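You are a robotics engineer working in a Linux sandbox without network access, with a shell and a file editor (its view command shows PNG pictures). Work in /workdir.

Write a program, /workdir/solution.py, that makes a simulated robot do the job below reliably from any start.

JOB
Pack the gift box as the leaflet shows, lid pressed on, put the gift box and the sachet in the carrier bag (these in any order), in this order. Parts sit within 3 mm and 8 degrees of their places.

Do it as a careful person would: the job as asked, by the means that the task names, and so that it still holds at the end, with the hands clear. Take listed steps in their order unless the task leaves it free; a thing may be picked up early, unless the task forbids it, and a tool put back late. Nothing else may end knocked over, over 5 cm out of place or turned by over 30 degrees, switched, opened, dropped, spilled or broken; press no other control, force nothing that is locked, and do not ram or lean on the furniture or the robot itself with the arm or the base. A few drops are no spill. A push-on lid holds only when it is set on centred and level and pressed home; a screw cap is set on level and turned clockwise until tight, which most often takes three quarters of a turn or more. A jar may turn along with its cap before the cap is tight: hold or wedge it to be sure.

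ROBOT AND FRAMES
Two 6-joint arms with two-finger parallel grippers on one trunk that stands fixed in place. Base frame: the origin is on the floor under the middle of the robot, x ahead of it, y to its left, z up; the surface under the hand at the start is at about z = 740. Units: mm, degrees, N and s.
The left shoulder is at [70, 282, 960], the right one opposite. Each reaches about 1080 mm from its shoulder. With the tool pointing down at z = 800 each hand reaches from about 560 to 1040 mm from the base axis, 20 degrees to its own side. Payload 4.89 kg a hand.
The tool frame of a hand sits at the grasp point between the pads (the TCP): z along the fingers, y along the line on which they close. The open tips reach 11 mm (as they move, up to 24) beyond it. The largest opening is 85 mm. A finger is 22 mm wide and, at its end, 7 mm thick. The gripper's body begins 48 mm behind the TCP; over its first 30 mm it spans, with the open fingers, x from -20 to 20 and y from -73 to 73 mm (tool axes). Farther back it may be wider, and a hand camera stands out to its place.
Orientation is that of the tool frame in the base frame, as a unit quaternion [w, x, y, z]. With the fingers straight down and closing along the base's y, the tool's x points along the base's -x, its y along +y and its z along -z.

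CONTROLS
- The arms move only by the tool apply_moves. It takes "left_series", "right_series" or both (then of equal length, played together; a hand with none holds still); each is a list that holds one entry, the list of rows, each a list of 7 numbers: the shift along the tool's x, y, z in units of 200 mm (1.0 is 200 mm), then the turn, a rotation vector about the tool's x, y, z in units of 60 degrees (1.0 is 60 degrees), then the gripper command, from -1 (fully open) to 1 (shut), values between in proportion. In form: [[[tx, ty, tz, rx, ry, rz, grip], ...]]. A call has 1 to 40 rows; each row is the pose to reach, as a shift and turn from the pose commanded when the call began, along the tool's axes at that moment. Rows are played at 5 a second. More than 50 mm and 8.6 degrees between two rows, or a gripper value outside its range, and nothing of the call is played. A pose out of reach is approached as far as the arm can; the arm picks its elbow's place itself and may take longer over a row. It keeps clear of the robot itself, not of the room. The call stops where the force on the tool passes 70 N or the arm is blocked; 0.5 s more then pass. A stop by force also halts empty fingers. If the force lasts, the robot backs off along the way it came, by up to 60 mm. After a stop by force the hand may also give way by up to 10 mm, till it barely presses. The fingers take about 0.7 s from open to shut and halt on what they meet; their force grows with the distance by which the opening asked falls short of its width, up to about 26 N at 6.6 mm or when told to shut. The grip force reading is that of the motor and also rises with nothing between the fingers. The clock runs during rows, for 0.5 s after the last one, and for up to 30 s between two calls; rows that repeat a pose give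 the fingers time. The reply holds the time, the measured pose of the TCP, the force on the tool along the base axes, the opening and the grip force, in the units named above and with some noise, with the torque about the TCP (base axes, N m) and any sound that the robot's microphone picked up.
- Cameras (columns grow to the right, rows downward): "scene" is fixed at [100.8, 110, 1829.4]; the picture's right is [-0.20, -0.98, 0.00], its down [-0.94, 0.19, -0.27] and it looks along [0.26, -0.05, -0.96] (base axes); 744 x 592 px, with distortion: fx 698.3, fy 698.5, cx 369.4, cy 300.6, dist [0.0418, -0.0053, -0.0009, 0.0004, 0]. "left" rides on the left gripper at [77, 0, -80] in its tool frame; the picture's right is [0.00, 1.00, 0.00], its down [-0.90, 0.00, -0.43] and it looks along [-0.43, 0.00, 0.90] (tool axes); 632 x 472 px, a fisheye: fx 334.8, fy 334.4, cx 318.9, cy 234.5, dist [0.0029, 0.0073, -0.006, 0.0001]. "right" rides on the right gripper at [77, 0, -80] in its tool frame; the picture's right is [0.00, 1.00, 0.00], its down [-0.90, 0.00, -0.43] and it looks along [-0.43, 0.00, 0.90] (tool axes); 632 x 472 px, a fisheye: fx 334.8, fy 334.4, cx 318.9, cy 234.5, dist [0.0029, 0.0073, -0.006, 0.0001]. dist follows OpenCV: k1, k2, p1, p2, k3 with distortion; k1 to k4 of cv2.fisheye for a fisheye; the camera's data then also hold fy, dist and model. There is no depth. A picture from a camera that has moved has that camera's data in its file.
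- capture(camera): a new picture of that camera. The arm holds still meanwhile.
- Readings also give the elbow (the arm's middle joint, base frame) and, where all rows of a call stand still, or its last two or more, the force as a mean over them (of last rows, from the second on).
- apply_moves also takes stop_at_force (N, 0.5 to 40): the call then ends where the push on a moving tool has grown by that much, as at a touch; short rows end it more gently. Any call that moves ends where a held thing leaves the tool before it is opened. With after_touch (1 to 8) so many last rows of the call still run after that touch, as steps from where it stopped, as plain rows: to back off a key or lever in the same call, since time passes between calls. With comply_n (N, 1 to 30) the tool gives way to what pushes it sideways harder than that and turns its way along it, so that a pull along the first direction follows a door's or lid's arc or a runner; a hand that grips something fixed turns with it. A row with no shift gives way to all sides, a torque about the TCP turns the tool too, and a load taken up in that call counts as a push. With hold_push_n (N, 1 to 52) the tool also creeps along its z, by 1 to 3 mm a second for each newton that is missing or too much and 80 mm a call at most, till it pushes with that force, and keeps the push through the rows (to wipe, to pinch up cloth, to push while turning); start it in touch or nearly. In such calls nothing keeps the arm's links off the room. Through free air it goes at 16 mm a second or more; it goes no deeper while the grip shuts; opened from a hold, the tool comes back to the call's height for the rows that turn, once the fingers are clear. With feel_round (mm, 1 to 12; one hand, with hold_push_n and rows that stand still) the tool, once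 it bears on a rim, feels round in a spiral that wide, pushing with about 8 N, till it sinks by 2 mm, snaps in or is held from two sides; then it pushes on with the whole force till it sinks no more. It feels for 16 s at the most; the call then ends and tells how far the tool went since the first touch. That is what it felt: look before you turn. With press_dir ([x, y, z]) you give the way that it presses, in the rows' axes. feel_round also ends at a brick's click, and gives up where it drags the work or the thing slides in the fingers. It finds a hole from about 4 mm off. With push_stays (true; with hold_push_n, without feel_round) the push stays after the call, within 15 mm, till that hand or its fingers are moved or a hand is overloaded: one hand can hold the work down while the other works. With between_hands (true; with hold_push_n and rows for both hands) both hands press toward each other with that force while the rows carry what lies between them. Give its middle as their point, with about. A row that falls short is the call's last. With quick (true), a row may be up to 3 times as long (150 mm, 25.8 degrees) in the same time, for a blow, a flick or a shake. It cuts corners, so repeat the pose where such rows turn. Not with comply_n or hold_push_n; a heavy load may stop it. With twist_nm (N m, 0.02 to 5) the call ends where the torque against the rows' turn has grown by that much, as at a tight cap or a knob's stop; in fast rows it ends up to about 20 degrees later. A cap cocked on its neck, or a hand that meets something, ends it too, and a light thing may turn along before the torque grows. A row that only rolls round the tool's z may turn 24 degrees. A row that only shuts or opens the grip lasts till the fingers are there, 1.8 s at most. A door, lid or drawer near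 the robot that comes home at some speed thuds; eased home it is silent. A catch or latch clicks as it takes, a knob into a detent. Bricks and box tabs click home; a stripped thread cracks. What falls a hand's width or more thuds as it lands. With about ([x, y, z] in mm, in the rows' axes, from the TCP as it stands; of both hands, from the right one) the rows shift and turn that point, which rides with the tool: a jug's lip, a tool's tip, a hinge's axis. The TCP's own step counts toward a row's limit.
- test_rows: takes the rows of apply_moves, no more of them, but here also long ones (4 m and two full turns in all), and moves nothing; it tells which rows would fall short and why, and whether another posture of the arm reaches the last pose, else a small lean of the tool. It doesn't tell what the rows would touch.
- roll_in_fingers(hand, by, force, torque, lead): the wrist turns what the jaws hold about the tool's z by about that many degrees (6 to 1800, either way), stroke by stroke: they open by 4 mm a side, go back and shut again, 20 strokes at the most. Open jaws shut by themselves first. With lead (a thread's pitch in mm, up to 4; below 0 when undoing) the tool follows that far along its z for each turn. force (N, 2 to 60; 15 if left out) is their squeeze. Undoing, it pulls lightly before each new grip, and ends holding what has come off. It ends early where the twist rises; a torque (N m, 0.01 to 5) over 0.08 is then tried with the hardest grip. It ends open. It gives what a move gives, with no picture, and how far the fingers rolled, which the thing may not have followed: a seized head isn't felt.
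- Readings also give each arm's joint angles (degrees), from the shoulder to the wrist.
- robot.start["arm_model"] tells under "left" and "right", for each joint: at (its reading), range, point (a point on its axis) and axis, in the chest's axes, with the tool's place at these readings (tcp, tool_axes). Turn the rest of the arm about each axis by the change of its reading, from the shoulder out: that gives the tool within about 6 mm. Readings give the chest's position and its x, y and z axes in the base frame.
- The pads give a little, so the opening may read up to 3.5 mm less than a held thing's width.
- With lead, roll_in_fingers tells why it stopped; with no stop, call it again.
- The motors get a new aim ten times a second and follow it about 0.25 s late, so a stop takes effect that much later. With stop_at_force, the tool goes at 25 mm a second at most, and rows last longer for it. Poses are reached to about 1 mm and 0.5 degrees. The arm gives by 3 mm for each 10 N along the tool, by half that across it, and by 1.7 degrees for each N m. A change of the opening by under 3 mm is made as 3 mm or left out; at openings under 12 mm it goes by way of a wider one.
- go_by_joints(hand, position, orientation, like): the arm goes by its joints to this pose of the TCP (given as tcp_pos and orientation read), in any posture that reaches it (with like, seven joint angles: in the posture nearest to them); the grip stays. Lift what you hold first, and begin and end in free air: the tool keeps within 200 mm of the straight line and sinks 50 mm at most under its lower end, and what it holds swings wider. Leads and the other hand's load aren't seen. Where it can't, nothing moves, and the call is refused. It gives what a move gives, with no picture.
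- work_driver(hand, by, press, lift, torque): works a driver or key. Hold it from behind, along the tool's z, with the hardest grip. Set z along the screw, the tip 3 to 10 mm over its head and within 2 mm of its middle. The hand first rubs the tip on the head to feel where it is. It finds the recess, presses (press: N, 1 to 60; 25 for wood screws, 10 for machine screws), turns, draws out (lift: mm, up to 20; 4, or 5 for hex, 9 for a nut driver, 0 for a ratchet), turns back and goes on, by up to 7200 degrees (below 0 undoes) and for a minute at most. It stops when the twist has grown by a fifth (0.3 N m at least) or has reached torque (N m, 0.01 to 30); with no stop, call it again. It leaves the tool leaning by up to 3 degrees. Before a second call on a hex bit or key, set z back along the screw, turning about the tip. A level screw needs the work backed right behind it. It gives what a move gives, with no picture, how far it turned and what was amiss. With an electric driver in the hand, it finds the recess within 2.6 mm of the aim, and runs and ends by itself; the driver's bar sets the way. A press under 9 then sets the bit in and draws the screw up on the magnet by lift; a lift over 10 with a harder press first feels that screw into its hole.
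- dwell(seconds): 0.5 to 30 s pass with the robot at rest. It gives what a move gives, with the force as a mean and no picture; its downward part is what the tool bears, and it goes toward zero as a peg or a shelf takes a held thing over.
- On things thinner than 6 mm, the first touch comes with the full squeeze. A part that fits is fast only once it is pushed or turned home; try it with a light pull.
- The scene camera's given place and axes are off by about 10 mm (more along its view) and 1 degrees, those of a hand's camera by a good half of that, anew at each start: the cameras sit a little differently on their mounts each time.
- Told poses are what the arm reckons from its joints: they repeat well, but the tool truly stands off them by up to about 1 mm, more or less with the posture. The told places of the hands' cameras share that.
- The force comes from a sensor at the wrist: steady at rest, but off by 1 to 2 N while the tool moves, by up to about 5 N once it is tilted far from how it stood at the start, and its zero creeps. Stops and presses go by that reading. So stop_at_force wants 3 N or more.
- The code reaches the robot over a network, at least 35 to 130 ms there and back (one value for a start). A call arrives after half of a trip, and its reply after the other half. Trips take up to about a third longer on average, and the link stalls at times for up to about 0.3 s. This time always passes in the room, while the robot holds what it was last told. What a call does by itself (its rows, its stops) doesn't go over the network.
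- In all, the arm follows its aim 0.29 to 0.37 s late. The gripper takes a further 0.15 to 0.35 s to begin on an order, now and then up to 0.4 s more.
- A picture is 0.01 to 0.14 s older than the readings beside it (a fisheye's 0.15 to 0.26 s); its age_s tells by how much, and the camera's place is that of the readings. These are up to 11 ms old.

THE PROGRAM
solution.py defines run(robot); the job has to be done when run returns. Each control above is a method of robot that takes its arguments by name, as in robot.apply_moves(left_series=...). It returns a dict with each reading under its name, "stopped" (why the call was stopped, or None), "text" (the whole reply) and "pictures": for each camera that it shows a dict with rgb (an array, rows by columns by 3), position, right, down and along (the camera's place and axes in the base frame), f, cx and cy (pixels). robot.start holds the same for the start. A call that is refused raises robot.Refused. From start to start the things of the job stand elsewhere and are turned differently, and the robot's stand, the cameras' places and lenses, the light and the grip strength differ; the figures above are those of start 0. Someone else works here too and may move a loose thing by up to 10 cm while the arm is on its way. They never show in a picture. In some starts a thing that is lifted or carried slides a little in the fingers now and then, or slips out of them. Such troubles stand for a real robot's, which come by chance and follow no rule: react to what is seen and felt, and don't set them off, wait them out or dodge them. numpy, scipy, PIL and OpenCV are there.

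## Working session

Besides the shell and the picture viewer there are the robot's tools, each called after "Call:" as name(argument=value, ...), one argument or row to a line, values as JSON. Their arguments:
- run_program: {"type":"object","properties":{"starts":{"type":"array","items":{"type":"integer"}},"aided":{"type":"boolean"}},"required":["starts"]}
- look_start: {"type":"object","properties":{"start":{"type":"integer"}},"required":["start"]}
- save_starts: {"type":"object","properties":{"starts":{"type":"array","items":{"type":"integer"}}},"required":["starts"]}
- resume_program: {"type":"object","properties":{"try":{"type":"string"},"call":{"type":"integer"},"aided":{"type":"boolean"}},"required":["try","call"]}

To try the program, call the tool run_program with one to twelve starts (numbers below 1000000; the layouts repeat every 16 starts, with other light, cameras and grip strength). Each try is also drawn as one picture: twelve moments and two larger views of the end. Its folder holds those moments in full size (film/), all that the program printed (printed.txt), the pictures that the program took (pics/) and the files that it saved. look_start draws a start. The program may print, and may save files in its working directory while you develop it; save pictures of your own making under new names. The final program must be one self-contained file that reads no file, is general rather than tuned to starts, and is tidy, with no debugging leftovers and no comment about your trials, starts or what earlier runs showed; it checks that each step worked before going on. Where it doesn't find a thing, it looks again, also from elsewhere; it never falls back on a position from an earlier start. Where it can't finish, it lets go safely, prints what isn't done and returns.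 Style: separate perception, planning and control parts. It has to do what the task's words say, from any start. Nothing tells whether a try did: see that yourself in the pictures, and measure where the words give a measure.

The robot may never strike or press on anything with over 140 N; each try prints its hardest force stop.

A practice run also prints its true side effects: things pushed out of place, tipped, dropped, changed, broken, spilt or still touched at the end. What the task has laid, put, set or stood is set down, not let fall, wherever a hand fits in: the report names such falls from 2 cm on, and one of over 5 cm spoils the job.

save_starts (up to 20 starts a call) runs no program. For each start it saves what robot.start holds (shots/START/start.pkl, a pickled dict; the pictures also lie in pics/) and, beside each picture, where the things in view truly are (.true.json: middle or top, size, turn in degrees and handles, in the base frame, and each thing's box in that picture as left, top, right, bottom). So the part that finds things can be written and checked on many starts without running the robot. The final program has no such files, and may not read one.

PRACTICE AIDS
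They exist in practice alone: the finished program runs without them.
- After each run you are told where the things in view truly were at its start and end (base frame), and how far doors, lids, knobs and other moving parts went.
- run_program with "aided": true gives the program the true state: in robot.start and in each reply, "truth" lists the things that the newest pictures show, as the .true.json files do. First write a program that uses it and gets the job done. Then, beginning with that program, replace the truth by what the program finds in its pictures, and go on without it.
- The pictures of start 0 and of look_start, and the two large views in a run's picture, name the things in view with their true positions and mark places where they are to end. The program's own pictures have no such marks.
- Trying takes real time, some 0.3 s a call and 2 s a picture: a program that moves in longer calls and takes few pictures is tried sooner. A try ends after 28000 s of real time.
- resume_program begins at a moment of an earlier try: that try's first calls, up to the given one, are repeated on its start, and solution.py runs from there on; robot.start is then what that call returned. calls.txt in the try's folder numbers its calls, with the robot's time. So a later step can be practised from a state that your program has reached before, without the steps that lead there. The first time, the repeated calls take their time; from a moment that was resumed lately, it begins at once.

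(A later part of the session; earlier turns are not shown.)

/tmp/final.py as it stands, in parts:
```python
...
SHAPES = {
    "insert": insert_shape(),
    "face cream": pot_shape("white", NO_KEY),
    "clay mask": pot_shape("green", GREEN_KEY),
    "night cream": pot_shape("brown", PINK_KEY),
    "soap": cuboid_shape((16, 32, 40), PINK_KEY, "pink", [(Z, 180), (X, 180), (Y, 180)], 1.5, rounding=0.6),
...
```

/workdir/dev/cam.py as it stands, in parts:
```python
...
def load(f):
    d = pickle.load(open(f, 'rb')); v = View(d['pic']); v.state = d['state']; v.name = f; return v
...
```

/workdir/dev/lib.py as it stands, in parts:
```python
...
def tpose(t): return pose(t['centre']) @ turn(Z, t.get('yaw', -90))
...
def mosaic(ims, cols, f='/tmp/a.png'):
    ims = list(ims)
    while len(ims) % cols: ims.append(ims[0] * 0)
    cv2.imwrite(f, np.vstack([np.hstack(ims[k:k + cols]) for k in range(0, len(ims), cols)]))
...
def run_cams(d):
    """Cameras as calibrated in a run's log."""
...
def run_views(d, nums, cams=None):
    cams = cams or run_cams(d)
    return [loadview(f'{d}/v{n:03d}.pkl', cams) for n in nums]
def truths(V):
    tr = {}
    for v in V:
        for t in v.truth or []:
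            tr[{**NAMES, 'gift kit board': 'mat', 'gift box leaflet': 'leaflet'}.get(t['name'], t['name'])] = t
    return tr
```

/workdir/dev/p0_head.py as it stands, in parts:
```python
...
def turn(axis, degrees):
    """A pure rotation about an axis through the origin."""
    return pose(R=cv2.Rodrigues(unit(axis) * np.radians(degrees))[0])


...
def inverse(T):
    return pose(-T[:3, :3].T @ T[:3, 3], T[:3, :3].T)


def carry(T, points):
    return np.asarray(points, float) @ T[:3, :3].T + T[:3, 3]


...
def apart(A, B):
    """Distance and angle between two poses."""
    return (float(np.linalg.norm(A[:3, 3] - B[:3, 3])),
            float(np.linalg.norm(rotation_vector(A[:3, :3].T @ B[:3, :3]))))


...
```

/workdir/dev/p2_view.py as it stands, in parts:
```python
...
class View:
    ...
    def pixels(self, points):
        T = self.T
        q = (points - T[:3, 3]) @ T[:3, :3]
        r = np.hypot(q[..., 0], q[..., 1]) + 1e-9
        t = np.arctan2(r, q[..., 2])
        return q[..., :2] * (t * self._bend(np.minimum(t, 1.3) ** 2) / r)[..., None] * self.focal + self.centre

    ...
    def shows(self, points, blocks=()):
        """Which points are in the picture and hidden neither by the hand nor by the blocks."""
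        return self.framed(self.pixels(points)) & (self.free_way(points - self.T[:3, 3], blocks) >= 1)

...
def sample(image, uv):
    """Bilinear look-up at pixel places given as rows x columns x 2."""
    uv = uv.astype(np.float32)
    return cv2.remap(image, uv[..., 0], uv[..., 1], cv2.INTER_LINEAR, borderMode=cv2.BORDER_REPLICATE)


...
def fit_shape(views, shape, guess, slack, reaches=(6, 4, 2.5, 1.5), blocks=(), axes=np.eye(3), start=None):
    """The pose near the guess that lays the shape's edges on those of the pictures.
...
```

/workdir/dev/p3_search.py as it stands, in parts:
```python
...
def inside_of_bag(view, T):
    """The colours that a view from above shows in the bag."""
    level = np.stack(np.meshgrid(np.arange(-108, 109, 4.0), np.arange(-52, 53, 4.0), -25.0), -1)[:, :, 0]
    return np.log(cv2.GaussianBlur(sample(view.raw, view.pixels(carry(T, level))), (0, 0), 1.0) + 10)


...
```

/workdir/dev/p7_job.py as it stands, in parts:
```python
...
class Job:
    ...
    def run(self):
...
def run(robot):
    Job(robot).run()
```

```bash
cd /workdir; ls dev; cat dev/build.sh dev/final.sh; cat dev/t_verify.py; ls runs/036_start300 | head -20; ls runs/036_start300/pics | tail -30; tail -60 runs/036_start300/log.txt
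```

```text
bak1
bak2
bak3
bak4
bak5
bak6
bak7
base.py
brief.sh
build.sh
cal6.pkl
cal_survey.pkl
cam.py
collect.py
colours.pkl
dbg.py
dropbuild.sh
ed.py
final.sh
final_v1.py
fix6L.npy
fix6R.npy
lib.py
mech.py
mech2.py
mech3.py
p0_head.py
p1_models.py
p2_view.py
p3_search.py
p4_world.py
p5_plan.py
p6_control.py
p7_job.py
slips.py
stats.py
survey.py
t_cal.py
t_col.py
t_dropplan.py
t_dump.py
t_first.py
t_flip.py
t_held.py
t_key.py
t_lost.py
t_plan.py
t_sach.py
t_verify.py
world16.pkl
world17.pkl
world18.pkl
world19.pkl
world20.pkl
world21.pkl
world22.pkl
world23.pkl
world24.pkl
world25.pkl
world26.pkl
world27.pkl
world28.pkl
world29.pkl
world30.pkl
world31.pkl
x_drag.py
x_drop.py
x_flat.py
x_seam.py
x_wiggle.py
xbuild.sh
#!/bin/sh
cd /workdir && cat dev/p[0-7]_*.py dev/dbg.py > solution.py && python -c "import ast;ast.parse(open('solution.py').read())" && wc -l solution.py
#!/bin/sh
# builds the stripped program into $1
cd /workdir && cat dev/p[0-7]_*.py | grep -v '^ *LOG(' > $1 && python3 -c "import ast,sys;ast.parse(open('$1').read())" && wc -l $1 && ! grep -n 'LOG\|ERR(\|DUMP' $1
import sys,glob,json,cv2,numpy as np
ims=[];ends=[]
for d in sorted(glob.glob('/workdir/runs/'+sys.argv[1]+'_*')):
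    best=None
    for f in sorted(glob.glob(d+'/pics/*_left.png')+glob.glob(d+'/pics/*_right.png'))[::-1]:
        im=cv2.imread(f); b,g,r=np.moveaxis(np.log(cv2.GaussianBlur(im,(0,0),1.5)+8.),-1,0)
        green=(g-r>0.12)&(g-b>0.2)&(g>4.2)
        pink=(r-g>0.14)&(g-b<0.09)&(r>5.0)
        if green.sum()>500 and pink.sum()>500:
            c=np.argwhere(green).mean(0); p=np.argwhere(pink); p=p[np.linalg.norm(p-c,axis=1)<260]
            j=json.load(open(f[:-3]+'json'))
            if len(p)>500 and j['position'][2]<950 and j['position'][2]>900 and np.argwhere(green).std(0).max()<25:
                best=(f,im,(c+np.median(p,0))/2); break
    if best is None: print(d,'none'); ims.append(np.zeros((300,300,3),np.uint8)); continue
    f,im,c=best; t=cv2.resize(cv2.getRectSubPix(im,(420,420),(float(np.clip(c[1],210,422)),float(np.clip(c[0],210,262)))),(300,300),interpolation=cv2.INTER_AREA)
    cv2.putText(t,d[-3:]+' '+f.split('/')[-1][:3],(4,18),0,.6,(0,0,255),2); ims.append(t)
    e=cv2.imread(sorted(glob.glob(d+'/film/*.png'))[-1]); ends.append(cv2.resize(e,(372,296),interpolation=cv2.INTER_AREA))
for L,o in ((ims,'/tmp/a.png'),(ends,'/tmp/b.png')):
    while len(L)%4: L.append(L[0]*0)
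    cv2.imwrite(o,np.vstack([np.hstack(L[k:k+4]) for k in range(0,len(L),4)]))
calls.txt
film
film.png
log.txt
pics
printed.txt
solution.py
v005.pkl
v008.pkl
v011.pkl
v014.pkl
v018.pkl
v021.pkl
v024.pkl
v027.pkl
v030.pkl
v033.pkl
v036.pkl
v039.pkl
v042.pkl
361_right.json
361_right.png
365_right.json
365_right.png
370_right.json
370_right.png
374_right.json
374_right.png
376_right.json
376_right.png
383_right.json
383_right.png
386_right.json
386_right.png
398_right.json
398_right.png
401_right.json
401_right.png
405_right.json
405_right.png
412_right.json
412_right.png
416_right.json
416_right.png
418_right.json
418_right.png
424_right.json
424_right.png
427_right.json
427_right.png
#347 t600.9 right  [483.1, -441.8, 977.9] F [-0.1, 0.6, -1.8] w 58.4 8.7  
#348 t609.6 right {'stop_at_force': 3.5} [482.5, -441.7, 818.3] F [0.3, 0.3, -1.4] M [-0.06, 0.04, -0.01] w 58.4 8.9  
TRUTH box [482.0, -441.0, 779.0] -> [481.0, -441.0, 750.0] 0
TRUTH insert [482.0, -440.0, 786.0] -> [482.0, -440.0, 757.0] 0
TRUTH face cream [482.0, -375.0, 794.0] -> [482.0, -374.0, 765.0] 0
TRUTH clay mask [482.0, -417.0, 794.0] -> [481.0, -417.0, 765.0] 0
TRUTH night cream [483.0, -459.0, 794.0] -> [482.0, -459.0, 765.0] 0
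TRUTH soap [483.0, -494.0, 794.0] -> [482.0, -494.0, 765.0] 0
TRUTH tag [483.0, -517.0, 794.0] -> [482.0, -517.0, 765.0] 0
#349 t612.0 right {'stop_at_force': 3.5} [481.8, -441.5, 789.0] F [0.1, 0.3, -1.4] M [-0.06, 0.02, -0.02] w 58.4 8.8 stopped in row 10 (right hand): the force on the tool changed by as much as was asked; the commanded pose now lies on the row's line, as far along as the tool got ["stopped in row 10 (right hand): the force on the tool changed by as much as was asked; the commanded pose now lies on the row's line, as far along as the tool got"]
box BAG short 0.8
#350 t613.7 right  [481.8, -441.6, 789.2] F [-0.3, -0.2, 0.6] w 65.7 0.0  
#351 t615.6 right  [482.2, -441.2, 821.0] F [0.8, -0.1, 0.0] w 65.7 0.1  
#352 t617.5 right  [482.2, -441.2, 821.0] F [0.5, -0.4, 0.2] w 0.0 22.0  
#353 t622.2 right  [482.1, -440.9, 1010.1] F [0.3, 0.1, 0.1] w 0.0 21.5  
===== put the sachet into the bag 0 
#355 t629.0 right  [482.6, -360.1, 1036.4] F [-1.2, -0.5, 1.9] w 0.0 21.9  
#356 t632.1 right  [481.5, -343.7, 1042.4] F [-0.8, -0.7, 1.5] w 0.0 22.2  
#357 capture right
#359 t633.7 right  [481.0, -270.3, 1005.8] F [-0.9, -0.5, 1.4] w 0.0 22.5  
#360 capture right
#362 t640.6 right  [481.8, -327.2, 1043.5] F [-0.5, 0.8, 1.4] w 0.0 21.7  
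#363 t643.7 right  [481.9, -338.8, 1052.7] F [0.3, 0.5, 1.4] w 0.0 22.1  
#364 capture right
bag refit 3 [np.float64(0.76), np.float64(0.74)] 489 col 0.81 moved [2.92 0.07 0.06] err [0.7 0.  0.5] tilt 0.0
sachet transfers 1 [('right', 1.1, True)]
#368 t651.2 right  [431.3, -14.5, 973.5] F [0.0, 0.1, 1.2] w 0.0 22.0  
#369 t657.7 right  [386.5, 263.6, 905.6] F [0.9, 0.1, 2.6] w 0.0 22.1  
#370 capture right
sachet refit 1 [np.float64(0.81), np.float64(0.8)] 106 col 0.80 moved [ 0.37  0.44 -0.03] err [-0.2 -0.2 -0.5] tilt 0.0
sachet newest 0.80 106
#371 t659.3 right  [386.5, 263.6, 905.6] F [0.8, 0.2, 2.5] w 34.0 0.0  
#373 t665.0 right  [372.2, 261.5, 923.9] F [0.2, 0.1, 0.0] w 34.0 0.1  
#374 capture right
sachet refit 2 [np.float64(0.81), np.float64(0.81)] 251 col 0.62 moved [0.07 0.01 0.02] err [-0.1 -0.2 -0.4] tilt 0.0
sachet newest 0.80 145
#375 t666.9 right  [373.5, 261.4, 878.4] F [0.2, 0.4, 0.7] w 34.0 0.1  
#376 capture right
sachet refit 3 [np.float64(0.8), np.float64(0.8)] 402 col 0.55 moved [ 0.08 -0.01  0.02] err [-0.  -0.2 -0.4] tilt 0.0
sachet newest 0.76 153
#377 t669.7 right {'stop_at_force': 6} [373.1, 262.1, 848.0] F [0.9, 0.1, 1.1] M [-0.01, 0.13, -0.03] w 34.0 0.0  
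#378 t671.4 right  [373.1, 262.0, 847.9] F [0.6, -0.3, 1.2] w 2.4 21.2  
#379 t673.1 right  [373.0, 262.2, 873.1] F [-0.3, 0.1, -0.1] w 2.4 21.9  
sachet lifted, error [ 0.31  0.   -0.51 -0.    0.16  0.  ]
#381 t678.7 right  [393.8, -182.1, 953.1] F [0.7, 0.5, 0.1] w 2.4 21.5  
#382 capture right
bag newest 0.83 142
#384 t681.6 right  [483.7, -325.7, 1031.9] F [0.2, 0.0, -0.7] w 2.4 21.9  
#385 capture right
#386 t682.7 right  [484.8, -325.4, 1032.7] F [0.6, -0.3, -0.3] w 2.4 22.2  
#387 t691.4 right {'stop_at_force': 3.5} [484.8, -325.8, 875.3] F [1.3, 0.3, -0.1] M [-0.04, 0.19, -0.02] w 2.4 21.6  
#388 t694.0 right {'stop_at_force': 3.5} [484.6, -326.0, 845.0] F [0.3, 0.5, 2.1] M [-0.06, 0.04, -0.03] w 2.4 21.5 stopped in row 10 (right hand): the force on the tool changed by as much as was asked; the commanded pose now lies on the row's line, as far along as the tool got ["stopped in row 10 (right hand): the force on the tool changed by as much as was asked; the commanded pose now lies on the row's line, as far along as the tool got"]
sachet BAG short 2.7
#389 t695.5 right  [484.5, -326.0, 845.0] F [0.4, 0.3, 1.1] w 12.7 0.0  
#390 t697.2 right  [484.4, -325.9, 876.9] F [0.6, 0.3, 0.1] w 12.7 0.1  
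#391 t698.7 right  [484.4, -326.0, 876.9] F [0.5, -0.2, 0.4] w 0.0 21.6  
#392 t702.4 right  [484.0, -325.8, 1009.7] F [-0.3, 0.1, 1.5] w 0.0 21.6  
#393 t703.5 right  [484.0, -325.8, 1010.6] F [0.8, -0.2, 1.4] w 0.0 21.9  
#395 t706.0 right  [310.5, -453.4, 1069.7] F [0.4, 1.0, 1.0] w 0.0 21.6  
real 1128 in calls 881 cpu 108 calls 395
```

```bash
cd /workdir; cat dev/t_lost.py | head -70; grep -n "dbg\|LOG" dev/p7*.py | head -40; cat dev/ed.py
```

```text
exec(open('/workdir/dev/t_dump.py').read())
import re
def cases(pat):
    for d in sorted(glob.glob('/workdir/runs/'+pat)):
        if not os.path.exists(d+'/log.txt'): continue
        L=open(d+'/log.txt').read().split('\n')
        for i,l in enumerate(L):
            m=re.search(r'TROUBLE (.*) (w\d+\.pkl)',l)
            if not m or not ('slipped' in l or 'not in the hand' in l): continue
            j=next((k for k in range(i+2,len(L)) if L[k].startswith('=====') or 'refit' in L[k] or 'proposals' in L[k] or 'SEAT' in L[k]),len(L))
            N=[int(x.split()[0][1:]) for x in L[i:j] if ' capture ' in x]
            if len(N)>=5: yield d,m.group(2),N
def run_case(d,f,N):
    w,pl,dd=load_world(d+'/'+f)
    if not dd['load']: return None
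    name=dd['load'][0]; w.last_seen[name]=dd['T']@dd['load'][1]
    V=run_views(d,N); tr=truths(V)
    if name not in tr and not (name=='box' and 'lid' in tr): return None
    job=Job.__new__(Job); job.world=w; job.bagged={}; job.skills=type('S',(),{'load':None})
    if name=='sachet' and 'box' not in w.poses: job.bagged['box']=None
    t0=time.time(); job.review(V); t=tr.get(name) or tr['lid']
    err=np.linalg.norm((w.poses[name][:3,3]-t['centre'])[:2 if name=='box' else 3]) if name in w.poses else -1 if name not in w.packed else -2
    return name,t['centre'],t.get('tilt'),round(float(err),1),round(time.time()-t0)
if __name__=='__main__':
    part,parts=int(sys.argv[2]),int(sys.argv[3]); only=sys.argv[4].split(',') if len(sys.argv)>4 else None
    for k,(d,f,N) in enumerate(cases(sys.argv[1])):
        if k%parts!=part: continue
        if only and (pickle.load(open(d+'/'+f,'rb'))['load'] or [0])[0] not in only: continue
        r=run_case(d,f,N)
        if r: print('ok  ' if 0<=r[3]<4 else 'SEAT' if r[3]==-2 else 'MISS' if r[3]<0 else 'BAD ',d[-12:],f,len(N),*r,flush=True)
57:                LOG("=====", title, troubles[title], "recover" * unsure)
65:                LOG("TROUBLE", trouble, DUMP(self), "" if isinstance(trouble, Trouble) else "CRASH " + __import__("traceback").format_exc())
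129:        LOG("calibrated", side, pose_error(camera.correction, np.eye(4)), np.zeros(1), camera.gain, poses and [ERR(n, T) for n, T in zip(names, poses)])
277:        LOG(name, "transfers", len(transfers), [(t.side, round(float(t.cost), 1), t.final) for t in sorted(transfers, key=dislike)[:4]])
354:            LOG(name, "PECK", x, y, "short %.1f" % off_place()[2])
357:                LOG(name, "PECK felt round", off_place())
372:        LOG("snapped", skills.readings["snapped"], "height %.1f" % height)
414:            LOG(name, "BAG short %.1f" % short)
def sub(f,a,b,n=1):
    f='/workdir/dev/'+f; s=open(f).read(); assert a in s,(f,a); open(f,'w').write(s.replace(a,b,n))
def between(f,a,b,new):
    f='/workdir/dev/'+f; s=open(f).read(); i=s.index(a); j=s.index(b,i+1) if b else len(s); open(f,'w').write(s[:i]+new+s[j:])
```

```bash
cd /workdir; cat dev/t_dump.py; sed -n 1,200p dev/dbg.py; nproc
```

```text
exec(open('/workdir/dev/lib.py').read())
def load_world(f):
    d=pickle.load(open(f,'rb')); w=World(); w.set_packed(d['packed']); w.poses=d['poses']; w.side_wall=d['side_wall']
    return w,Planner(w),d
def why(w,pl,name):
    T0=w.poses[name]
    for side in SIDES:
        blocks=pl.obstacles(side,[name])
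        for S in w.shapes[name].symmetries:
            for k,g in enumerate(pl.grasps(name)):
                tool=T0@S@g.T; lean=angle(tool[:3,2],-Z)
                if lean<63 and abs(tool[2,1])<0.4:
                    arm=posture(side,tool)
                    print(side,k,'w%.0f lean %.0f yaw %.0f'%(g.width,lean,lean_and_yaw(tool)[1]),'noarm' if arm is None else 'roll %.0f room %.1f'%(arm.roll,pl.grip_room(side,tool,g,blocks)))
def near(d,lo,hi): return sorted(n for n in (int(os.path.basename(f)[1:-4]) for f in glob.glob(d+'/v*.pkl')) if lo<=n<=hi)
def trace(w,name,V,area,floor=743):
    sh=w.shapes[name]; step = float(np.clip(sh.size.max() / 45, 3, 6)); B=w.blocks(but=[name])
    ev=Evidence(V,area,step,B)
    slack = [2 * step + 2] * 3 + [np.clip(500 / sh.size.max(), 1, 12)] * 2 + [15]
    reaches = np.geomspace(0.6 * step ** 2 + 1, 2.5, 4)
    for s,T in propose(ev,sh,floor,sh.rests,None,B):
        f=fit_shape(V,sh,T,slack,reaches,B)
        print('%.2f'%s,T[:3,3],'%.0f'%heading(T[:3,0]),T[:3,2], '->', f.T[:3,3], '%.0f %.2f col %.2f'%(heading(f.T[:3,0]),f.support,colour_match(V,sh,f.T,B)),f.count)
    return ev
def colours_at(V,sh,T,B=()):
    for v in V:
        pts=carry(T,sh.paints[:,:3]); nn=sh.paints[:,3:6]@T[:3,:3].T
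        seen=v.shows(pts,[*B,*[b.moved(T) for b in sh.blinds]])&((unit(v.T[:3, 3] - pts) * nn).sum(1) > 0.25)
        rgb=sample(v.raw,v.pixels(pts)[None])[0]; s=colour_shares(rgb,v.camera.gain)
        for c in set(sh.paints[:,6].astype(int)):
            m=seen&(sh.paints[:,6]==c)
            if m.any(): print(COLOURS[c], m.sum(), s[m,c].mean().round(2), np.median(np.array(tints(rgb[m]*v.camera.gain)),1), end=' | ')
        print()

# ---- development hooks ----
import pickle as _pk, time as _tm
np.set_printoptions(precision=2, suppress=True, linewidth=170)
_LOG = open('log.txt', 'w'); _N = [0, 0]; _T0 = _tm.time()
_TRUE = {}
_NAMES = {'gift box': 'box', 'black box insert': 'insert', 'mini face cream pot': 'face cream', 'mini clay mask pot': 'clay mask', 'mini night cream pot': 'night cream', 'pink guest soap': 'soap', 'small thank-you tag': 'tag', 'gold box lid': 'lid', 'sachet': 'sachet', 'carrier bag': 'bag', 'gift kit board': 'mat', 'gift box leaflet': 'leaflet'}
def LOG(*a, **k):
    print(*a, file=_LOG, flush=True, **k)
def ERR(name, T):
    return (T[:3, 3] - _TRUE[name]['centre']).round(1) if name in _TRUE else T[:3, 3].round(1)
def DUMP(job):
    s = job.skills; f = 'w%03d.pkl' % _N[0]
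    _pk.dump(dict(poses=job.world.poses, packed=job.world.packed, side_wall=job.world.side_wall, side=s.hand.side, T=s.hand.T, opening=s.hand.opening, load=s.load and (s.load.name, s.load.T)), open(f, 'wb'))
    return f
_IN = [0.0]
class _Spy:
    def __init__(s, r): s.r = r; s.start = r.start; s.Refused = r.Refused; s.last = dict(r.start)
    def __getattr__(s, name):
        def call(**kw):
            _N[0] += 1
            t0 = _tm.time()
            rep = getattr(s.r, name)(**kw)
            _IN[0] += _tm.time() - t0
            for t in rep.get('truth') or []:
                n = _NAMES.get(t['name'], t['name'])
                if n in _TRUE and np.linalg.norm(np.subtract(t['centre'], _TRUE[n]['centre'])) > 3 and t['centre'][2] < 800 and _TRUE[n]['centre'][2] < 800: LOG('TRUTH', n, _TRUE[n]['centre'], '->', t['centre'], t.get('tilt'))
                _TRUE[n] = t
            if name == 'capture':
                c = kw['camera']; p = dict(rep['pictures'][c]); rgb = np.asarray(p.pop('rgb'))
                p['png'] = cv2.imencode('.png', rgb)[1]
                _pk.dump({'pic': p, 'opening': s.last.get(c + '_opening'), 'side': c, 'tcp': s.last.get(c + '_tcp_pos'), 'truth': rep.get('truth')}, open('v%03d.pkl' % _N[0], 'wb'))
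                LOG('#%d' % _N[0], 'capture', c)
            elif name == 'test_rows':
                if 'every row' not in rep['text']: LOG('#%d' % _N[0], 'test', rep['text'][:200])
            else:
                s.last.update(rep)
                h = 'left' if 'left_series' in kw or kw.get('hand') == 'left' else 'right'
                extra = [l for l in rep['text'].split('\n') if not l.startswith(('left', 'right', 'chest', 'clock')) or 'short' in l]
                LOG('#%d' % _N[0], 't%.1f' % rep['clock'], h, {k: v for k, v in kw.items() if 'series' not in k} or '', rep[h + '_tcp_pos'], 'F', rep[h + '_ft_force'], *(['M', rep[h + '_ft_torque']] if len(kw) > 1 else []), 'w', rep[h + '_opening'], rep[h + '_gripper_force'], rep['stopped'] or '', extra or '')
            return rep
        return call
_run = run
def run(robot):
    try: _run(_Spy(robot))
    finally: LOG('real', round(_tm.time() - _T0), 'in calls', round(_IN[0]), 'cpu', round(_tm.process_time()), 'calls', _N[0])
2
```

```bash
cd /workdir; cat dev/lib.py; grep -n "calibrated\|bag refit\|=====" runs/036_start300/log.txt
```

```text
import glob, pickle, json, sys, time, os
src = ''.join(open(f).read() for f in sorted(glob.glob('/workdir/dev/p[0-9]*_*.py')))
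exec(compile(src, 'sol', 'exec'), globals())
np.set_printoptions(precision=2, suppress=True, linewidth=170)
NAMES = {'gift box': 'box', 'black box insert': 'insert', 'mini face cream pot': 'face cream', 'mini clay mask pot': 'clay mask', 'mini night cream pot': 'night cream', 'pink guest soap': 'soap', 'small thank-you tag': 'tag', 'gold box lid': 'lid', 'sachet': 'sachet', 'carrier bag': 'bag'}
def truth_of(s):
    out = {}
    for c in ('scene', 'left', 'right'):
        for t in json.load(open(f'/workdir/shots/{s % 16}/pics/000_{c}.true.json'))['things']:
            if t['name'] in NAMES: out.setdefault(NAMES[t['name']], t)
    return out
def tpose(t): return pose(t['centre']) @ turn(Z, t.get('yaw', -90))
def toolpose(st, h):
    q = st[h + '_orientation']; return pose(st[h + '_tcp_pos'], Rotation.from_quat(list(q[1:]) + [q[0]]).as_matrix())
def loadview(f, cam, w=85):
    d = pickle.load(open(f, 'rb'))
    if 'png' in d['pic']: d['pic']['rgb'] = cv2.imdecode(d['pic']['png'], 1)
    p = d['pic']; tcp = d.get('tcp') or (pose(p['position'], Rotation.from_matrix(np.column_stack([p['right'], p['down'], p['along']])).as_matrix()) @ inverse(CAMERA_MOUNT))[:3, 3]
    v = View(d['pic'], cam[d['side']] if isinstance(cam, dict) else cam, tcp, d.get('opening', w)); v.rgb = d['pic']['rgb']; v.truth = d.get('truth'); v.side = d.get('side'); return v
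def overlay(view, items, scale=3, size=None, centre=None, gamma=0.8, blocks=()):
    im = cv2.resize((255 * np.clip(view.raw / 255, 0, 1) ** gamma).astype(np.uint8)[..., ::-1].copy(), None, fx=scale, fy=scale, interpolation=cv2.INTER_CUBIC)
    for shape, T in items:
        e = find_edges(view, shape, T, 1.5, blocks)
        for uv, w, o in zip(view.pixels(e.points), e.weight / e.expected, e.offset):
            cv2.circle(im, tuple(int(round(x * 4)) for x in (uv + 0.5) * scale - 0.5), 4, (0, 255, 0) if w > 0.3 and abs(o) < 1 else (0, 0, 255), -1, shift=2)
    if size:
        c = (view.pixels(items[0][1][:3, 3]) if centre is None else np.array(centre)) * scale
        im = cv2.getRectSubPix(im, size, (float(c[0]), float(c[1])))
    return im
def mosaic(ims, cols, f='/tmp/a.png'):
    ims = list(ims)
    while len(ims) % cols: ims.append(ims[0] * 0)
    cv2.imwrite(f, np.vstack([np.hstack(ims[k:k + cols]) for k in range(0, len(ims), cols)]))
def survey_dir(s): return glob.glob(f'/workdir/runs/0[01][09]_start{s}')[0]
def survey(s, cams=None):
    cams = cams or {'left': Camera(), 'right': Camera()}
    V = [loadview(f, cams) for f in sorted(glob.glob(survey_dir(s) + '/v*.pkl'))]
    tr = {}
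    for v in V:
        for t in v.truth:
            tr.setdefault({**NAMES, 'gift kit board': 'mat', 'gift box leaflet': 'leaflet'}.get(t['name'], t['name']), t)
    return cams, V[:7], V[7:], tr
def calibrated(s):
    c = pickle.load(open('/workdir/dev/cal_survey.pkl', 'rb'))[s]
    return survey(s, {h: Camera(T, margin=2) for h, T in c.items()})
def true_pose(n, t):
    T = tpose(t)
    if n == 'mat': T[2, 3] = 743
    if n == 'leaflet': T = shift(-23, 0, 1) @ T @ turn(X, 60)
    return T
QUIET = [True]
def LOG(*a, **k):
    if not QUIET[0]: print(*a, **k)
def ERR(name, T): return T[:3, 3].round(1)
def true_world(s):
    """World from the survey pictures of start s (16..31)."""
    f = f'/workdir/dev/world{s}.pkl'
    w = World()
    if not os.path.exists(f):
        cams, VL, VR, tr = calibrated(s)
        balance_colours(cams['left'], VL[:4], [(250, 600), (-100, 350)])
        for n in ('mat', 'leaflet'): w.poses[n] = true_pose(n, tr[n])
        w.poses['bag'] = true_pose('bag', tr['bag'])
        for n in ['box', 'insert', 'lid', 'sachet', 'clay mask', 'night cream', 'soap', 'face cream', 'tag']:
            assert w.find(n, VL, w.areas(tr[n]['centre'])[(1 if n in ('box', 'insert', 'lid', 'sachet') else 0):]), n
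        pickle.dump(w.poses, open(f, 'wb'))
    w.poses = pickle.load(open(f, 'rb')); w.side_wall = w.poses['bag'][1, 3] - 262
    return w
def run_cams(d):
    """Cameras as calibrated in a run's log."""
    import re
    cams = {'left': Camera(), 'right': Camera()}
    for l in open(d + '/log.txt'):
        if l.startswith('calibrated'):
            a = [np.array(x.split(), float) for x in re.findall(r'\[([-\d\.\s]+)\]', l)[:3]]
            cams[l.split()[1]] = Camera(pose(a[0][:3], twist(a[0])[:3, :3]), a[2], 2.0)
    return cams
def run_views(d, nums, cams=None):
    cams = cams or run_cams(d)
    return [loadview(f'{d}/v{n:03d}.pkl', cams) for n in nums]
def truths(V):
    tr = {}
    for v in V:
        for t in v.truth or []:
            tr[{**NAMES, 'gift kit board': 'mat', 'gift box leaflet': 'leaflet'}.get(t['name'], t['name'])] = t
    return tr
1:===== find the things 0 
28:calibrated left [ -0.38  -2.36 -12.2    0.23   0.3   -0.2 ] [0.] [1.3  1.26 1.41] [array([ 0.3,  0.4, -0.2]), array([ 0.2, -0.1, -0.2])]
76:calibrated right [-0.53 -2.78 -5.85 -0.2   0.02 -0.16] [0.] [1.67 1.71 2.06] [array([ 0.2,  0.5, -0.1]), array([ 0.1,  0. , -0.1])]
85:bag refit 3 [np.float64(0.77), np.float64(0.76)] 538 col 0.83 moved [ 0.4   0.07 -0.15] err [0.4 0.1 0.4] tilt 0.0
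86:===== pack the insert 0 
127:===== pack the face cream 0 
170:===== pack the clay mask 0 
212:===== pack the night cream 0 
252:===== pack the soap 0 
292:===== pack the tag 0 
330:===== pack the lid 0 
355:===== pack the lid 1 recover
384:===== pack the lid 1 
423:===== press the lid on 0 
431:===== put the box into the bag 0 
439:bag refit 3 [np.float64(0.75), np.float64(0.73)] 490 col 0.83 moved [ 0.4  -0.16  0.04] err [ 0.8 -0.   0.4] tilt 0.0
487:===== put the sachet into the bag 0 
496:bag refit 3 [np.float64(0.76), np.float64(0.74)] 489 col 0.81 moved [2.92 0.07 0.06] err [0.7 0.  0.5] tilt 0.0
```

```bash
cd /workdir; cat > dev/t_inbag.py <<'EOF'
exec(open('/workdir/dev/lib.py').read())
import re
def share(colours, before):
    change = np.abs(colours - before - np.median(colours - before, axis=(0, 1))).max(axis=-1)
    return (change > 0.25).mean()
ims=[]
for d in sorted(sum((glob.glob('/workdir/runs/'+p+'_*') for p in sys.argv[1:]),[])):
    if not os.path.exists(d+'/log.txt'): continue
    L=open(d+'/log.txt').read().split('\n'); cams=run_cams(d); out=[]; step=None; caps=[]
    for l in L:
        if l.startswith('====='): step=l; caps=[]
        if ' capture right' in l: caps.append(int(l.split()[0][1:]))
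        if l.startswith('bag refit 3') and len(caps)>=3:
            V=run_views(d,caps[-3:],cams); tr=truths(V)
            if 'bag' not in tr: continue
            T=tpose(tr['bag']); T=fit_shape(V,SHAPES['bag'],T,[4,4,0.3,0.05,0.05,5]).T
            if T[1,0]<0: T=T@turn(Z,180)
            out.append((step.split()[1]+step.split()[3][:3],inside_of_bag(V[-1],T),V[-1]))
    print(d[-12:],*['%s>%s %.2f'%(a[0],b[0],share(b[1],a[1])) for a,b in zip(out,out[1:])],sep=' | ',flush=True)
    if len(out)>=2 and len(ims)<24: ims+=[cv2.resize(o[2].rgb[...,::-1],(316,236),interpolation=cv2.INTER_AREA) for o in out[-2:]]
mosaic(ims,4)
EOF
python3 dev/t_inbag.py 036 034 033
```

```text
033_start160 | findthi>putbox 0.21 | putbox>putsac 0.39
033_start161
033_start162 | findthi>putbox 0.01 | putbox>putsac 0.47
033_start163 | findthi>putbox 0.10 | putbox>putsac 0.39
033_start164 | findthi>putbox 0.24 | putbox>putsac 0.43
033_start165 | findthi>putbox 0.20 | putbox>putsac 0.51
033_start166 | findthi>putbox 0.30 | putbox>putsac 0.44
033_start167 | findthi>putbox 0.20 | putbox>putsac 0.40
033_start168 | findthi>putbox 0.45 | putbox>putsac 0.47
033_start169 | findthi>putbox 0.04 | putbox>putsac 0.60
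033_start170 | findthi>putbox 0.10 | putbox>putsac 0.51
033_start171 | findthi>putbox 0.07 | putbox>putsac 0.48
034_start172 | findthi>putbox 0.02 | putbox>putsac 0.39
034_start173 | findthi>putbox 0.05 | putbox>putsac 0.46
034_start174 | findthi>putbox 0.35 | putbox>putsac 0.39
034_start175 | findthi>putbox 0.00 | putbox>putsac 0.52
034_start176 | findthi>putbox 0.16 | putbox>putsac 0.40
034_start177 | findthi>putbox 0.43 | putbox>putsac 0.49
034_start178 | findthi>putbox 0.06 | putbox>putsac 0.47
034_start179 | findthi>putbox 0.18 | putbox>putsac 0.41
034_start180 | findthi>putbox 0.30 | putbox>putsac 0.43
034_start181 | findthi>putbox 0.16 | putbox>putsac 0.42
034_start182 | findthi>putbox 0.27 | putbox>putsac 0.47
034_start183 | findthi>putbox 0.18 | putbox>putsac 0.38
036_start300 | findthi>putbox 0.05 | putbox>putsac 0.47
036_start301 | findthi>putbox 0.00 | putbox>putsac 0.46
036_start302 | findthi>putbox 0.32 | putbox>putsac 0.44
036_start303 | findthi>putbox 0.01 | putbox>putsac 0.49
036_start304 | findthi>putbox 0.32 | putbox>putsac 0.46 | putsac>putsac 0.09
036_start305 | findthi>putbox 0.44 | putbox>putsac 0.44
036_start306 | findthi>putbox 0.04 | putbox>putsac 0.47
036_start307 | findthi>putbox 0.52 | putbox>putsac 0.43
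036_start308 | findthi>putbox 0.28 | putbox>putsac 0.51
036_start309 | findthi>putbox 0.16 | putbox>putsac 0.39
036_start310 | findthi>putbox 0.29 | putbox>putsac 0.52
036_start311 | findthi>putbox 0.07 | putbox>putsac 0.47
```

View /tmp/a.png

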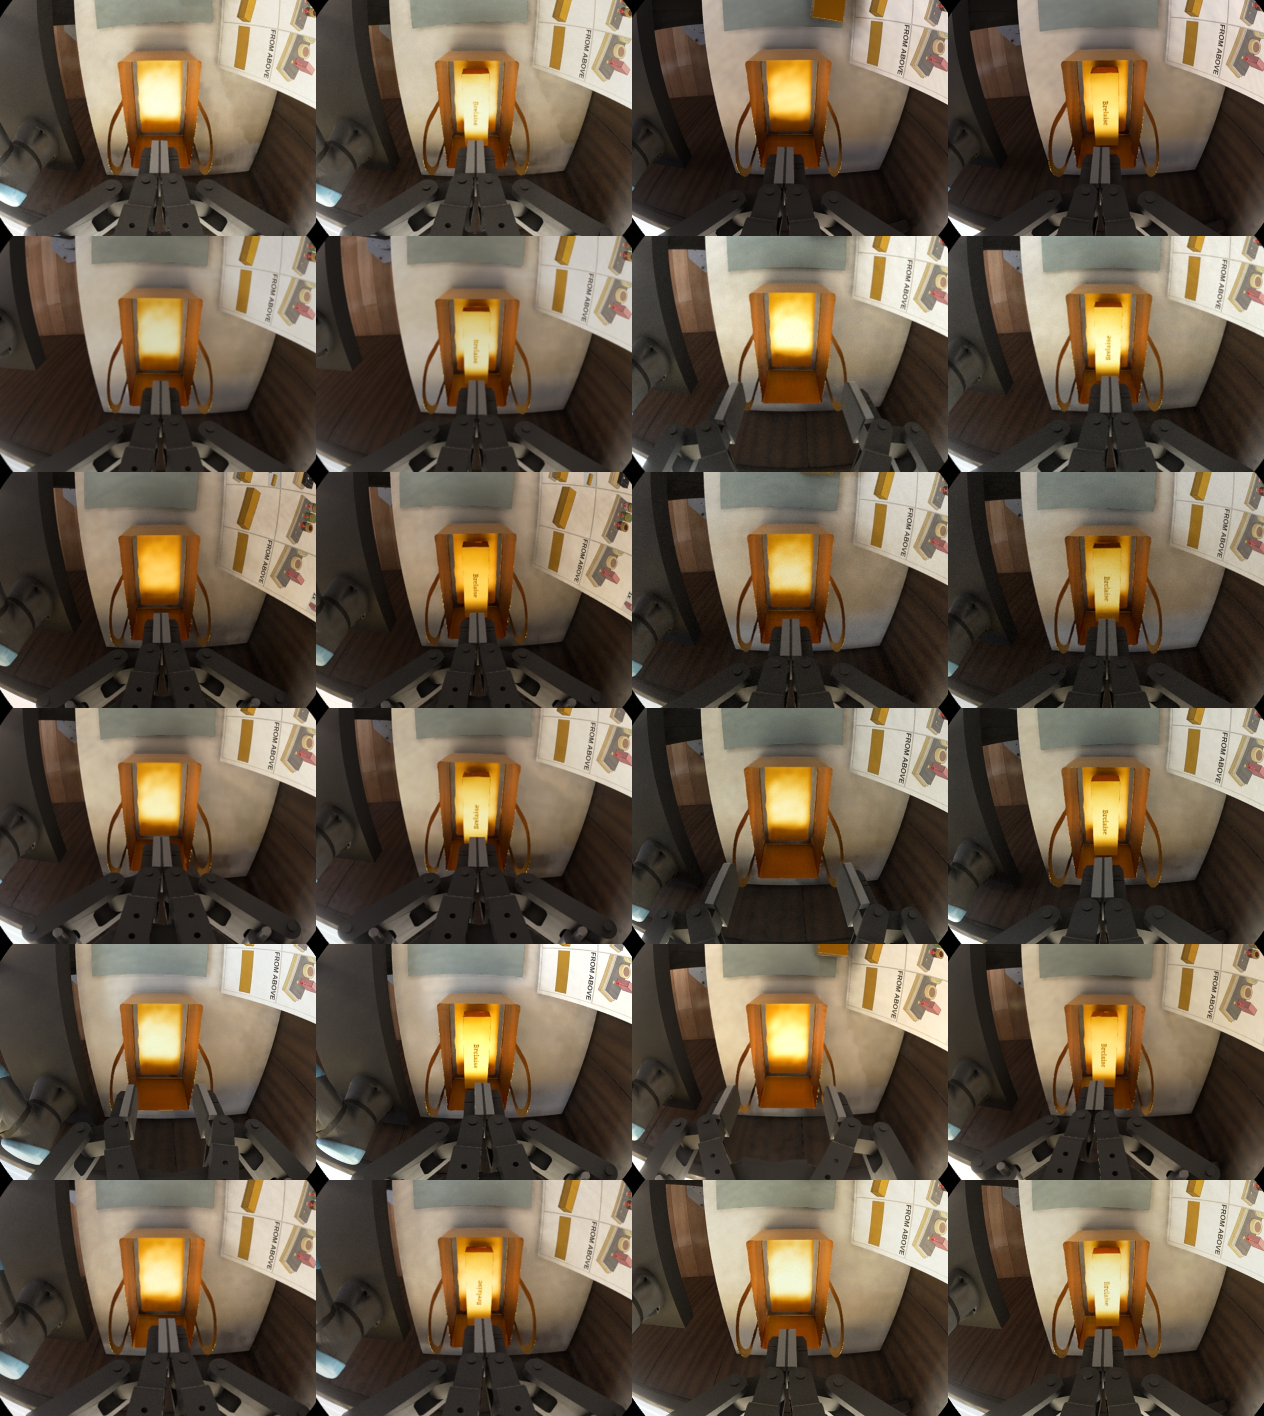

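```bash
cd /workdir; python3 - <<'EOF'
s=open('dev/t_inbag.py').read()
s=s.replace("inside_of_bag(V[-1],T),V[-1]))","inside_of_bag(V[-1],T),V[-1],pickle.load(open(f'{d}/v{caps[-1]:03d}.pkl','rb'))['opening']))")
s=s.replace("'%s>%s %.2f'%(a[0],b[0],share(b[1],a[1]))","'%s>%s %.2f w %.0f>%.0f moved %.1f %.1f'%(a[0],b[0],share(b[1],a[1]),a[3],b[3],*apart(a[2].T,b[2].T))")
open('dev/t_inbag.py','w').write(s)
EOF
python3 dev/t_inbag.py 036 034 033 032
```

```text
032_start148 | putbox>putsac 0.45 w 70>0 moved 0.7 0.3
032_start150 | putbox>putsac 0.50 w 0>0 moved 0.2 0.5 | putsac>putsac 0.02 w 0>0 moved 1.7 0.4
032_start151 | putbox>putsac 0.43 w 42>0 moved 0.9 0.6
032_start152
032_start153 | putbox>putsac 0.59 w 44>0 moved 1.5 0.5
032_start154 | putbox>putsac 0.46 w 46>0 moved 0.9 0.3
033_start160 | findthi>putbox 0.21 w 85>0 moved 15.4 0.1 | putbox>putsac 0.39 w 0>0 moved 0.8 0.3
033_start161
033_start162 | findthi>putbox 0.01 w 85>0 moved 1.3 0.2 | putbox>putsac 0.47 w 0>0 moved 0.6 0.2
033_start163 | findthi>putbox 0.10 w 85>0 moved 12.9 0.4 | putbox>putsac 0.39 w 0>0 moved 1.9 0.4
033_start164 | findthi>putbox 0.24 w 85>71 moved 13.3 0.4 | putbox>putsac 0.43 w 71>0 moved 0.6 0.4
033_start165 | findthi>putbox 0.20 w 85>0 moved 21.2 0.4 | putbox>putsac 0.51 w 0>0 moved 1.6 0.5
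033_start166 | findthi>putbox 0.30 w 85>0 moved 14.4 0.3 | putbox>putsac 0.44 w 0>0 moved 0.9 0.5
033_start167 | findthi>putbox 0.20 w 85>0 moved 8.7 0.4 | putbox>putsac 0.40 w 0>0 moved 0.9 0.3
033_start168 | findthi>putbox 0.45 w 85>70 moved 24.5 0.3 | putbox>putsac 0.47 w 70>0 moved 0.8 0.4
033_start169 | findthi>putbox 0.04 w 85>44 moved 8.9 0.2 | putbox>putsac 0.60 w 44>0 moved 1.3 0.2
033_start170 | findthi>putbox 0.10 w 85>70 moved 7.3 0.3 | putbox>putsac 0.51 w 70>0 moved 1.3 0.4
033_start171 | findthi>putbox 0.07 w 85>0 moved 1.4 0.3 | putbox>putsac 0.48 w 0>0 moved 0.6 0.4
034_start172 | findthi>putbox 0.02 w 85>0 moved 11.4 0.6 | putbox>putsac 0.39 w 0>0 moved 0.5 0.4
034_start173 | findthi>putbox 0.05 w 85>0 moved 0.4 0.5 | putbox>putsac 0.46 w 0>0 moved 1.0 0.6
034_start174 | findthi>putbox 0.35 w 85>0 moved 13.5 0.5 | putbox>putsac 0.39 w 0>0 moved 0.9 0.3
034_start175 | findthi>putbox 0.00 w 85>70 moved 0.8 0.2 | putbox>putsac 0.52 w 70>0 moved 1.2 0.5
034_start176 | findthi>putbox 0.16 w 85>0 moved 16.4 0.4 | putbox>putsac 0.40 w 0>0 moved 1.0 0.2
034_start177 | findthi>putbox 0.43 w 85>70 moved 35.5 0.4 | putbox>putsac 0.49 w 70>0 moved 0.9 0.1
034_start178 | findthi>putbox 0.06 w 85>0 moved 0.7 0.4 | putbox>putsac 0.47 w 0>0 moved 0.8 0.3
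034_start179 | findthi>putbox 0.18 w 85>0 moved 11.1 0.2 | putbox>putsac 0.41 w 0>0 moved 1.3 0.4
034_start180 | findthi>putbox 0.30 w 85>70 moved 15.7 0.3 | putbox>putsac 0.43 w 70>0 moved 1.6 0.5
034_start181 | findthi>putbox 0.16 w 85>0 moved 20.4 0.4 | putbox>putsac 0.42 w 0>0 moved 0.3 0.5
034_start182 | findthi>putbox 0.27 w 85>0 moved 14.0 0.2 | putbox>putsac 0.47 w 0>0 moved 0.4 0.3
034_start183 | findthi>putbox 0.18 w 85>0 moved 7.2 0.2 | putbox>putsac 0.38 w 0>0 moved 0.9 0.3
036_start300 | findthi>putbox 0.05 w 85>0 moved 10.3 0.3 | putbox>putsac 0.47 w 0>0 moved 0.5 0.3
036_start301 | findthi>putbox 0.00 w 85>0 moved 0.7 0.4 | putbox>putsac 0.46 w 0>0 moved 1.1 0.3
036_start302 | findthi>putbox 0.32 w 85>0 moved 14.0 0.5 | putbox>putsac 0.44 w 0>0 moved 0.6 0.3
036_start303 | findthi>putbox 0.01 w 85>70 moved 2.7 0.4 | putbox>putsac 0.49 w 70>0 moved 1.9 0.3
036_start304 | findthi>putbox 0.32 w 85>0 moved 15.8 0.8 | putbox>putsac 0.46 w 0>0 moved 0.4 0.6 | putsac>putsac 0.09 w 0>0 moved 2.1 0.2
036_start305 | findthi>putbox 0.44 w 85>70 moved 35.2 0.4 | putbox>putsac 0.44 w 70>0 moved 1.3 0.7
036_start306 | findthi>putbox 0.04 w 85>0 moved 2.6 0.3 | putbox>putsac 0.47 w 0>0 moved 1.1 0.2
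036_start307 | findthi>putbox 0.52 w 85>0 moved 11.0 0.3 | putbox>putsac 0.43 w 0>0 moved 1.8 0.2
036_start308 | findthi>putbox 0.28 w 85>71 moved 16.1 0.2 | putbox>putsac 0.51 w 71>0 moved 2.0 0.2
036_start309 | findthi>putbox 0.16 w 85>0 moved 20.3 0.3 | putbox>putsac 0.39 w 0>0 moved 1.9 0.4
036_start310 | findthi>putbox 0.29 w 85>0 moved 13.8 0.5 | putbox>putsac 0.52 w 0>0 moved 1.7 0.2
036_start311 | findthi>putbox 0.07 w 85>0 moved 7.8 0.3 | putbox>putsac 0.47 w 0>0 moved 0.6 0.3
```

```bash
cd /workdir; cat > dev/t_inbag.py <<'EOF'
exec(open('/workdir/dev/lib.py').read())
import re
def inside2(view, T):
    level = carry(T, np.stack(np.meshgrid(np.arange(-108, 109, 4.0), np.arange(-52, 53, 4.0), -25.0), -1)[:, :, 0])
    colours = np.log(cv2.GaussianBlur(sample(view.raw, view.pixels(level)), (0, 0), 1.0) + 10)
    return colours, ndimage.minimum_filter(view.shows(level), 5)
def change(now, before, size=3):
    seen = now[1] & before[1]
    colours = now[0] - np.median((now[0] - before[0])[seen], axis=0)
    low, high = (f(before[0], (size, size, 1)) for f in (ndimage.minimum_filter, ndimage.maximum_filter))
    return np.maximum(low - colours, colours - high).max(axis=-1) * seen
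def looks(d):
    L=open(d+'/log.txt').read().split('\n'); cams=run_cams(d); out=[]; step=None; caps=[]
    for l in L:
        if l.startswith('====='): step=l; caps=[]
        if ' capture right' in l: caps.append(int(l.split()[0][1:]))
        if l.startswith('bag refit 3') and len(caps)>=3:
            V=run_views(d,caps[-3:],cams); tr=truths(V)
            if 'bag' not in tr: continue
            T=tpose(tr['bag']); T=fit_shape(V,SHAPES['bag'],T,[4,4,0.3,0.05,0.05,5]).T
            if T[1,0]<0: T=T@turn(Z,180)
            inside=''.join(n[0] for n in ('box','sachet') for t in [tr.get(n) or (n=='box' and tr.get('lid'))] if t and (np.abs(carry(inverse(T),t['centre']))[:2]<(119,66)).all())
            out.append((step.split()[1]+step.split()[3][:3]+':'+inside,inside2(V[-1],T),V[-1]))
    return out
if __name__=='__main__':
  ims=[]
  for d in sorted(sum((glob.glob('/workdir/runs/'+p+'_*') for p in sys.argv[1:]),[])):
    if not os.path.exists(d+'/log.txt'): continue
    out=looks(d)
    txt=[]
    for a,b in zip(out,out[1:]):
        if apart(a[2].T,b[2].T)[0]>4: continue
        c=change(b[1],a[1]); txt.append('%s>%s '%(a[0],b[0])+' '.join('%.3f'%(c>t).mean() for t in (0.1,0.15,0.2,0.3)))
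    print(d[-12:],*txt,sep=' | ',flush=True)
EOF
python3 dev/t_inbag.py 036 034 033 032
```

```text
032_start148 | putbox:>putsac:b 0.425 0.329 0.282 0.245
032_start150 | putbox:>putsac:b 0.479 0.400 0.319 0.273 | putsac:b>putsac:b 0.007 0.002 0.002 0.001
032_start151 | putbox:>putsac:b 0.389 0.314 0.289 0.248
032_start152
032_start153 | putbox:>putsac:b 0.567 0.499 0.441 0.337
032_start154 | putbox:>putsac:b 0.386 0.328 0.284 0.230
033_start160 | putbox:>putsac:b 0.344 0.279 0.253 0.226
033_start161
033_start162 | findthi:>putbox: 0.009 0.004 0.001 0.000 | putbox:>putsac:b 0.556 0.462 0.392 0.327
033_start163 | putbox:>putsac:b 0.376 0.315 0.281 0.253
033_start164 | putbox:>putsac:b 0.410 0.339 0.279 0.242
033_start165 | putbox:>putsac:b 0.477 0.403 0.352 0.286
033_start166 | putbox:>putsac:b 0.430 0.335 0.292 0.252
033_start167 | putbox:>putsac:b 0.312 0.236 0.187 0.156
033_start168 | putbox:>putsac:b 0.505 0.433 0.388 0.323
033_start169 | putbox:>putsac:b 0.543 0.484 0.428 0.368
033_start170 | putbox:>putsac:b 0.477 0.420 0.357 0.279
033_start171 | findthi:>putbox: 0.044 0.015 0.003 0.000 | putbox:>putsac:b 0.439 0.354 0.279 0.230
034_start172 | putbox:>putsac:b 0.446 0.395 0.349 0.309
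034_start173 | findthi:>putbox: 0.019 0.006 0.002 0.000 | putbox:>putsac:b 0.393 0.316 0.265 0.223
034_start174 | putbox:>putsac:b 0.310 0.254 0.210 0.163
034_start175 | findthi:>putbox: 0.008 0.002 0.001 0.000 | putbox:>putsac:b 0.490 0.423 0.376 0.296
034_start176 | putbox:>putsac:b 0.403 0.323 0.292 0.258
034_start177 | putbox:>putsac:b 0.409 0.332 0.276 0.211
034_start178 | findthi:>putbox: 0.005 0.004 0.003 0.000 | putbox:>putsac:b 0.392 0.338 0.270 0.226
034_start179 | putbox:>putsac:b 0.348 0.289 0.243 0.200
034_start180 | putbox:>putsac:b 0.429 0.357 0.306 0.261
034_start181 | putbox:>putsac:b 0.385 0.309 0.271 0.236
034_start182 | putbox:>putsac:b 0.438 0.371 0.331 0.257
034_start183 | putbox:>putsac:b 0.279 0.233 0.211 0.179
036_start300 | putbox:>putsac:b 0.491 0.409 0.346 0.274
036_start301 | findthi:>putbox: 0.007 0.003 0.002 0.000 | putbox:>putsac:b 0.460 0.387 0.333 0.268
036_start302 | putbox:>putsac:b 0.385 0.295 0.240 0.203
036_start303 | findthi:>putbox: 0.023 0.003 0.000 0.000 | putbox:>putsac:b 0.395 0.329 0.266 0.229
036_start304 | putbox:>putsac:b 0.397 0.332 0.269 0.208 | putsac:b>putsac:b 0.096 0.041 0.024 0.013
036_start305 | putbox:>putsac:b 0.395 0.323 0.279 0.246
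036_start306 | findthi:>putbox: 0.001 0.000 0.000 0.000 | putbox:>putsac:b 0.422 0.373 0.318 0.261
036_start307 | putbox:>putsac:b 0.405 0.304 0.250 0.201
036_start308 | putbox:>putsac:b 0.481 0.408 0.354 0.272
036_start309 | putbox:>putsac:b 0.361 0.283 0.246 0.209
036_start310 | putbox:>putsac:b 0.455 0.386 0.333 0.243
036_start311 | putbox:>putsac:b 0.496 0.418 0.337 0.275
```

```bash
cd /workdir; python3 - <<'EOF'
exec(open('/workdir/dev/ed.py').read())
import subprocess
print(subprocess.run("grep -n 'def inside_of_bag' dev/p*.py; grep -n 'np.sqrt(len(start))' dev/p*.py",shell=True,capture_output=True,text=True).stdout)
EOF
sed -n '/def inside_of_bag/,$p' dev/p3_search.py; sed -n '/def check_fall_into_bag/,/Carrying/p;/def bag(self/,/def lower_into_bag/p' dev/p7_job.py
```

```text
dev/p3_search.py:211:def inside_of_bag(view, T):
dev/p5_plan.py:390:            return np.sqrt(len(start)) + np.sqrt(sum(key in start or not key[1].blind for key in goal())) if start else 0

def inside_of_bag(view, T):
    """The colours that a view from above shows in the bag."""
    level = np.stack(np.meshgrid(np.arange(-108, 109, 4.0), np.arange(-52, 53, 4.0), -25.0), -1)[:, :, 0]
    return np.log(cv2.GaussianBlur(sample(view.raw, view.pixels(carry(T, level))), (0, 0), 1.0) + 10)


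def differs(colours, before):
    change = np.abs(colours - before - np.median(colours - before, axis=(0, 1))).max(axis=-1)
    LOG("bag change %.3f" % (change > 0.25).mean())
    return (change > 0.25).mean() > 0.05
    def check_fall_into_bag(self):
        """A thing that slipped over the bag is in it if the bag now looks different inside."""
        world = self.world
        for name in self.missing():
            if name in world.last_seen and world.over_bag(world.last_seen[name][:3, 3]):
                if differs(self.find_bag(), self.bag_inside):
                    self.bagged[name] = inverse(world.poses["bag"]) @ world.last_seen[name]

    # ---- Carrying
    def bag(self, name):
        world, skills = self.world, self.skills
        if not skills.load:
            self.bag_inside = self.find_bag()
        transfer = self.bring(name, lambda: self.planner.bag_holds(name, IN_BAG[name], ABOVE_BAG))
        place = inverse(world.poses["bag"]) @ transfer.end
        self.lower_into_bag(name, place)
        self.bagged[name] = inverse(world.poses["bag"]) @ skills.hand.T @ skills.load.T
        skills.let_go(32)
        skills.leave_bag()

    def lower_into_bag(self, name, place):
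```

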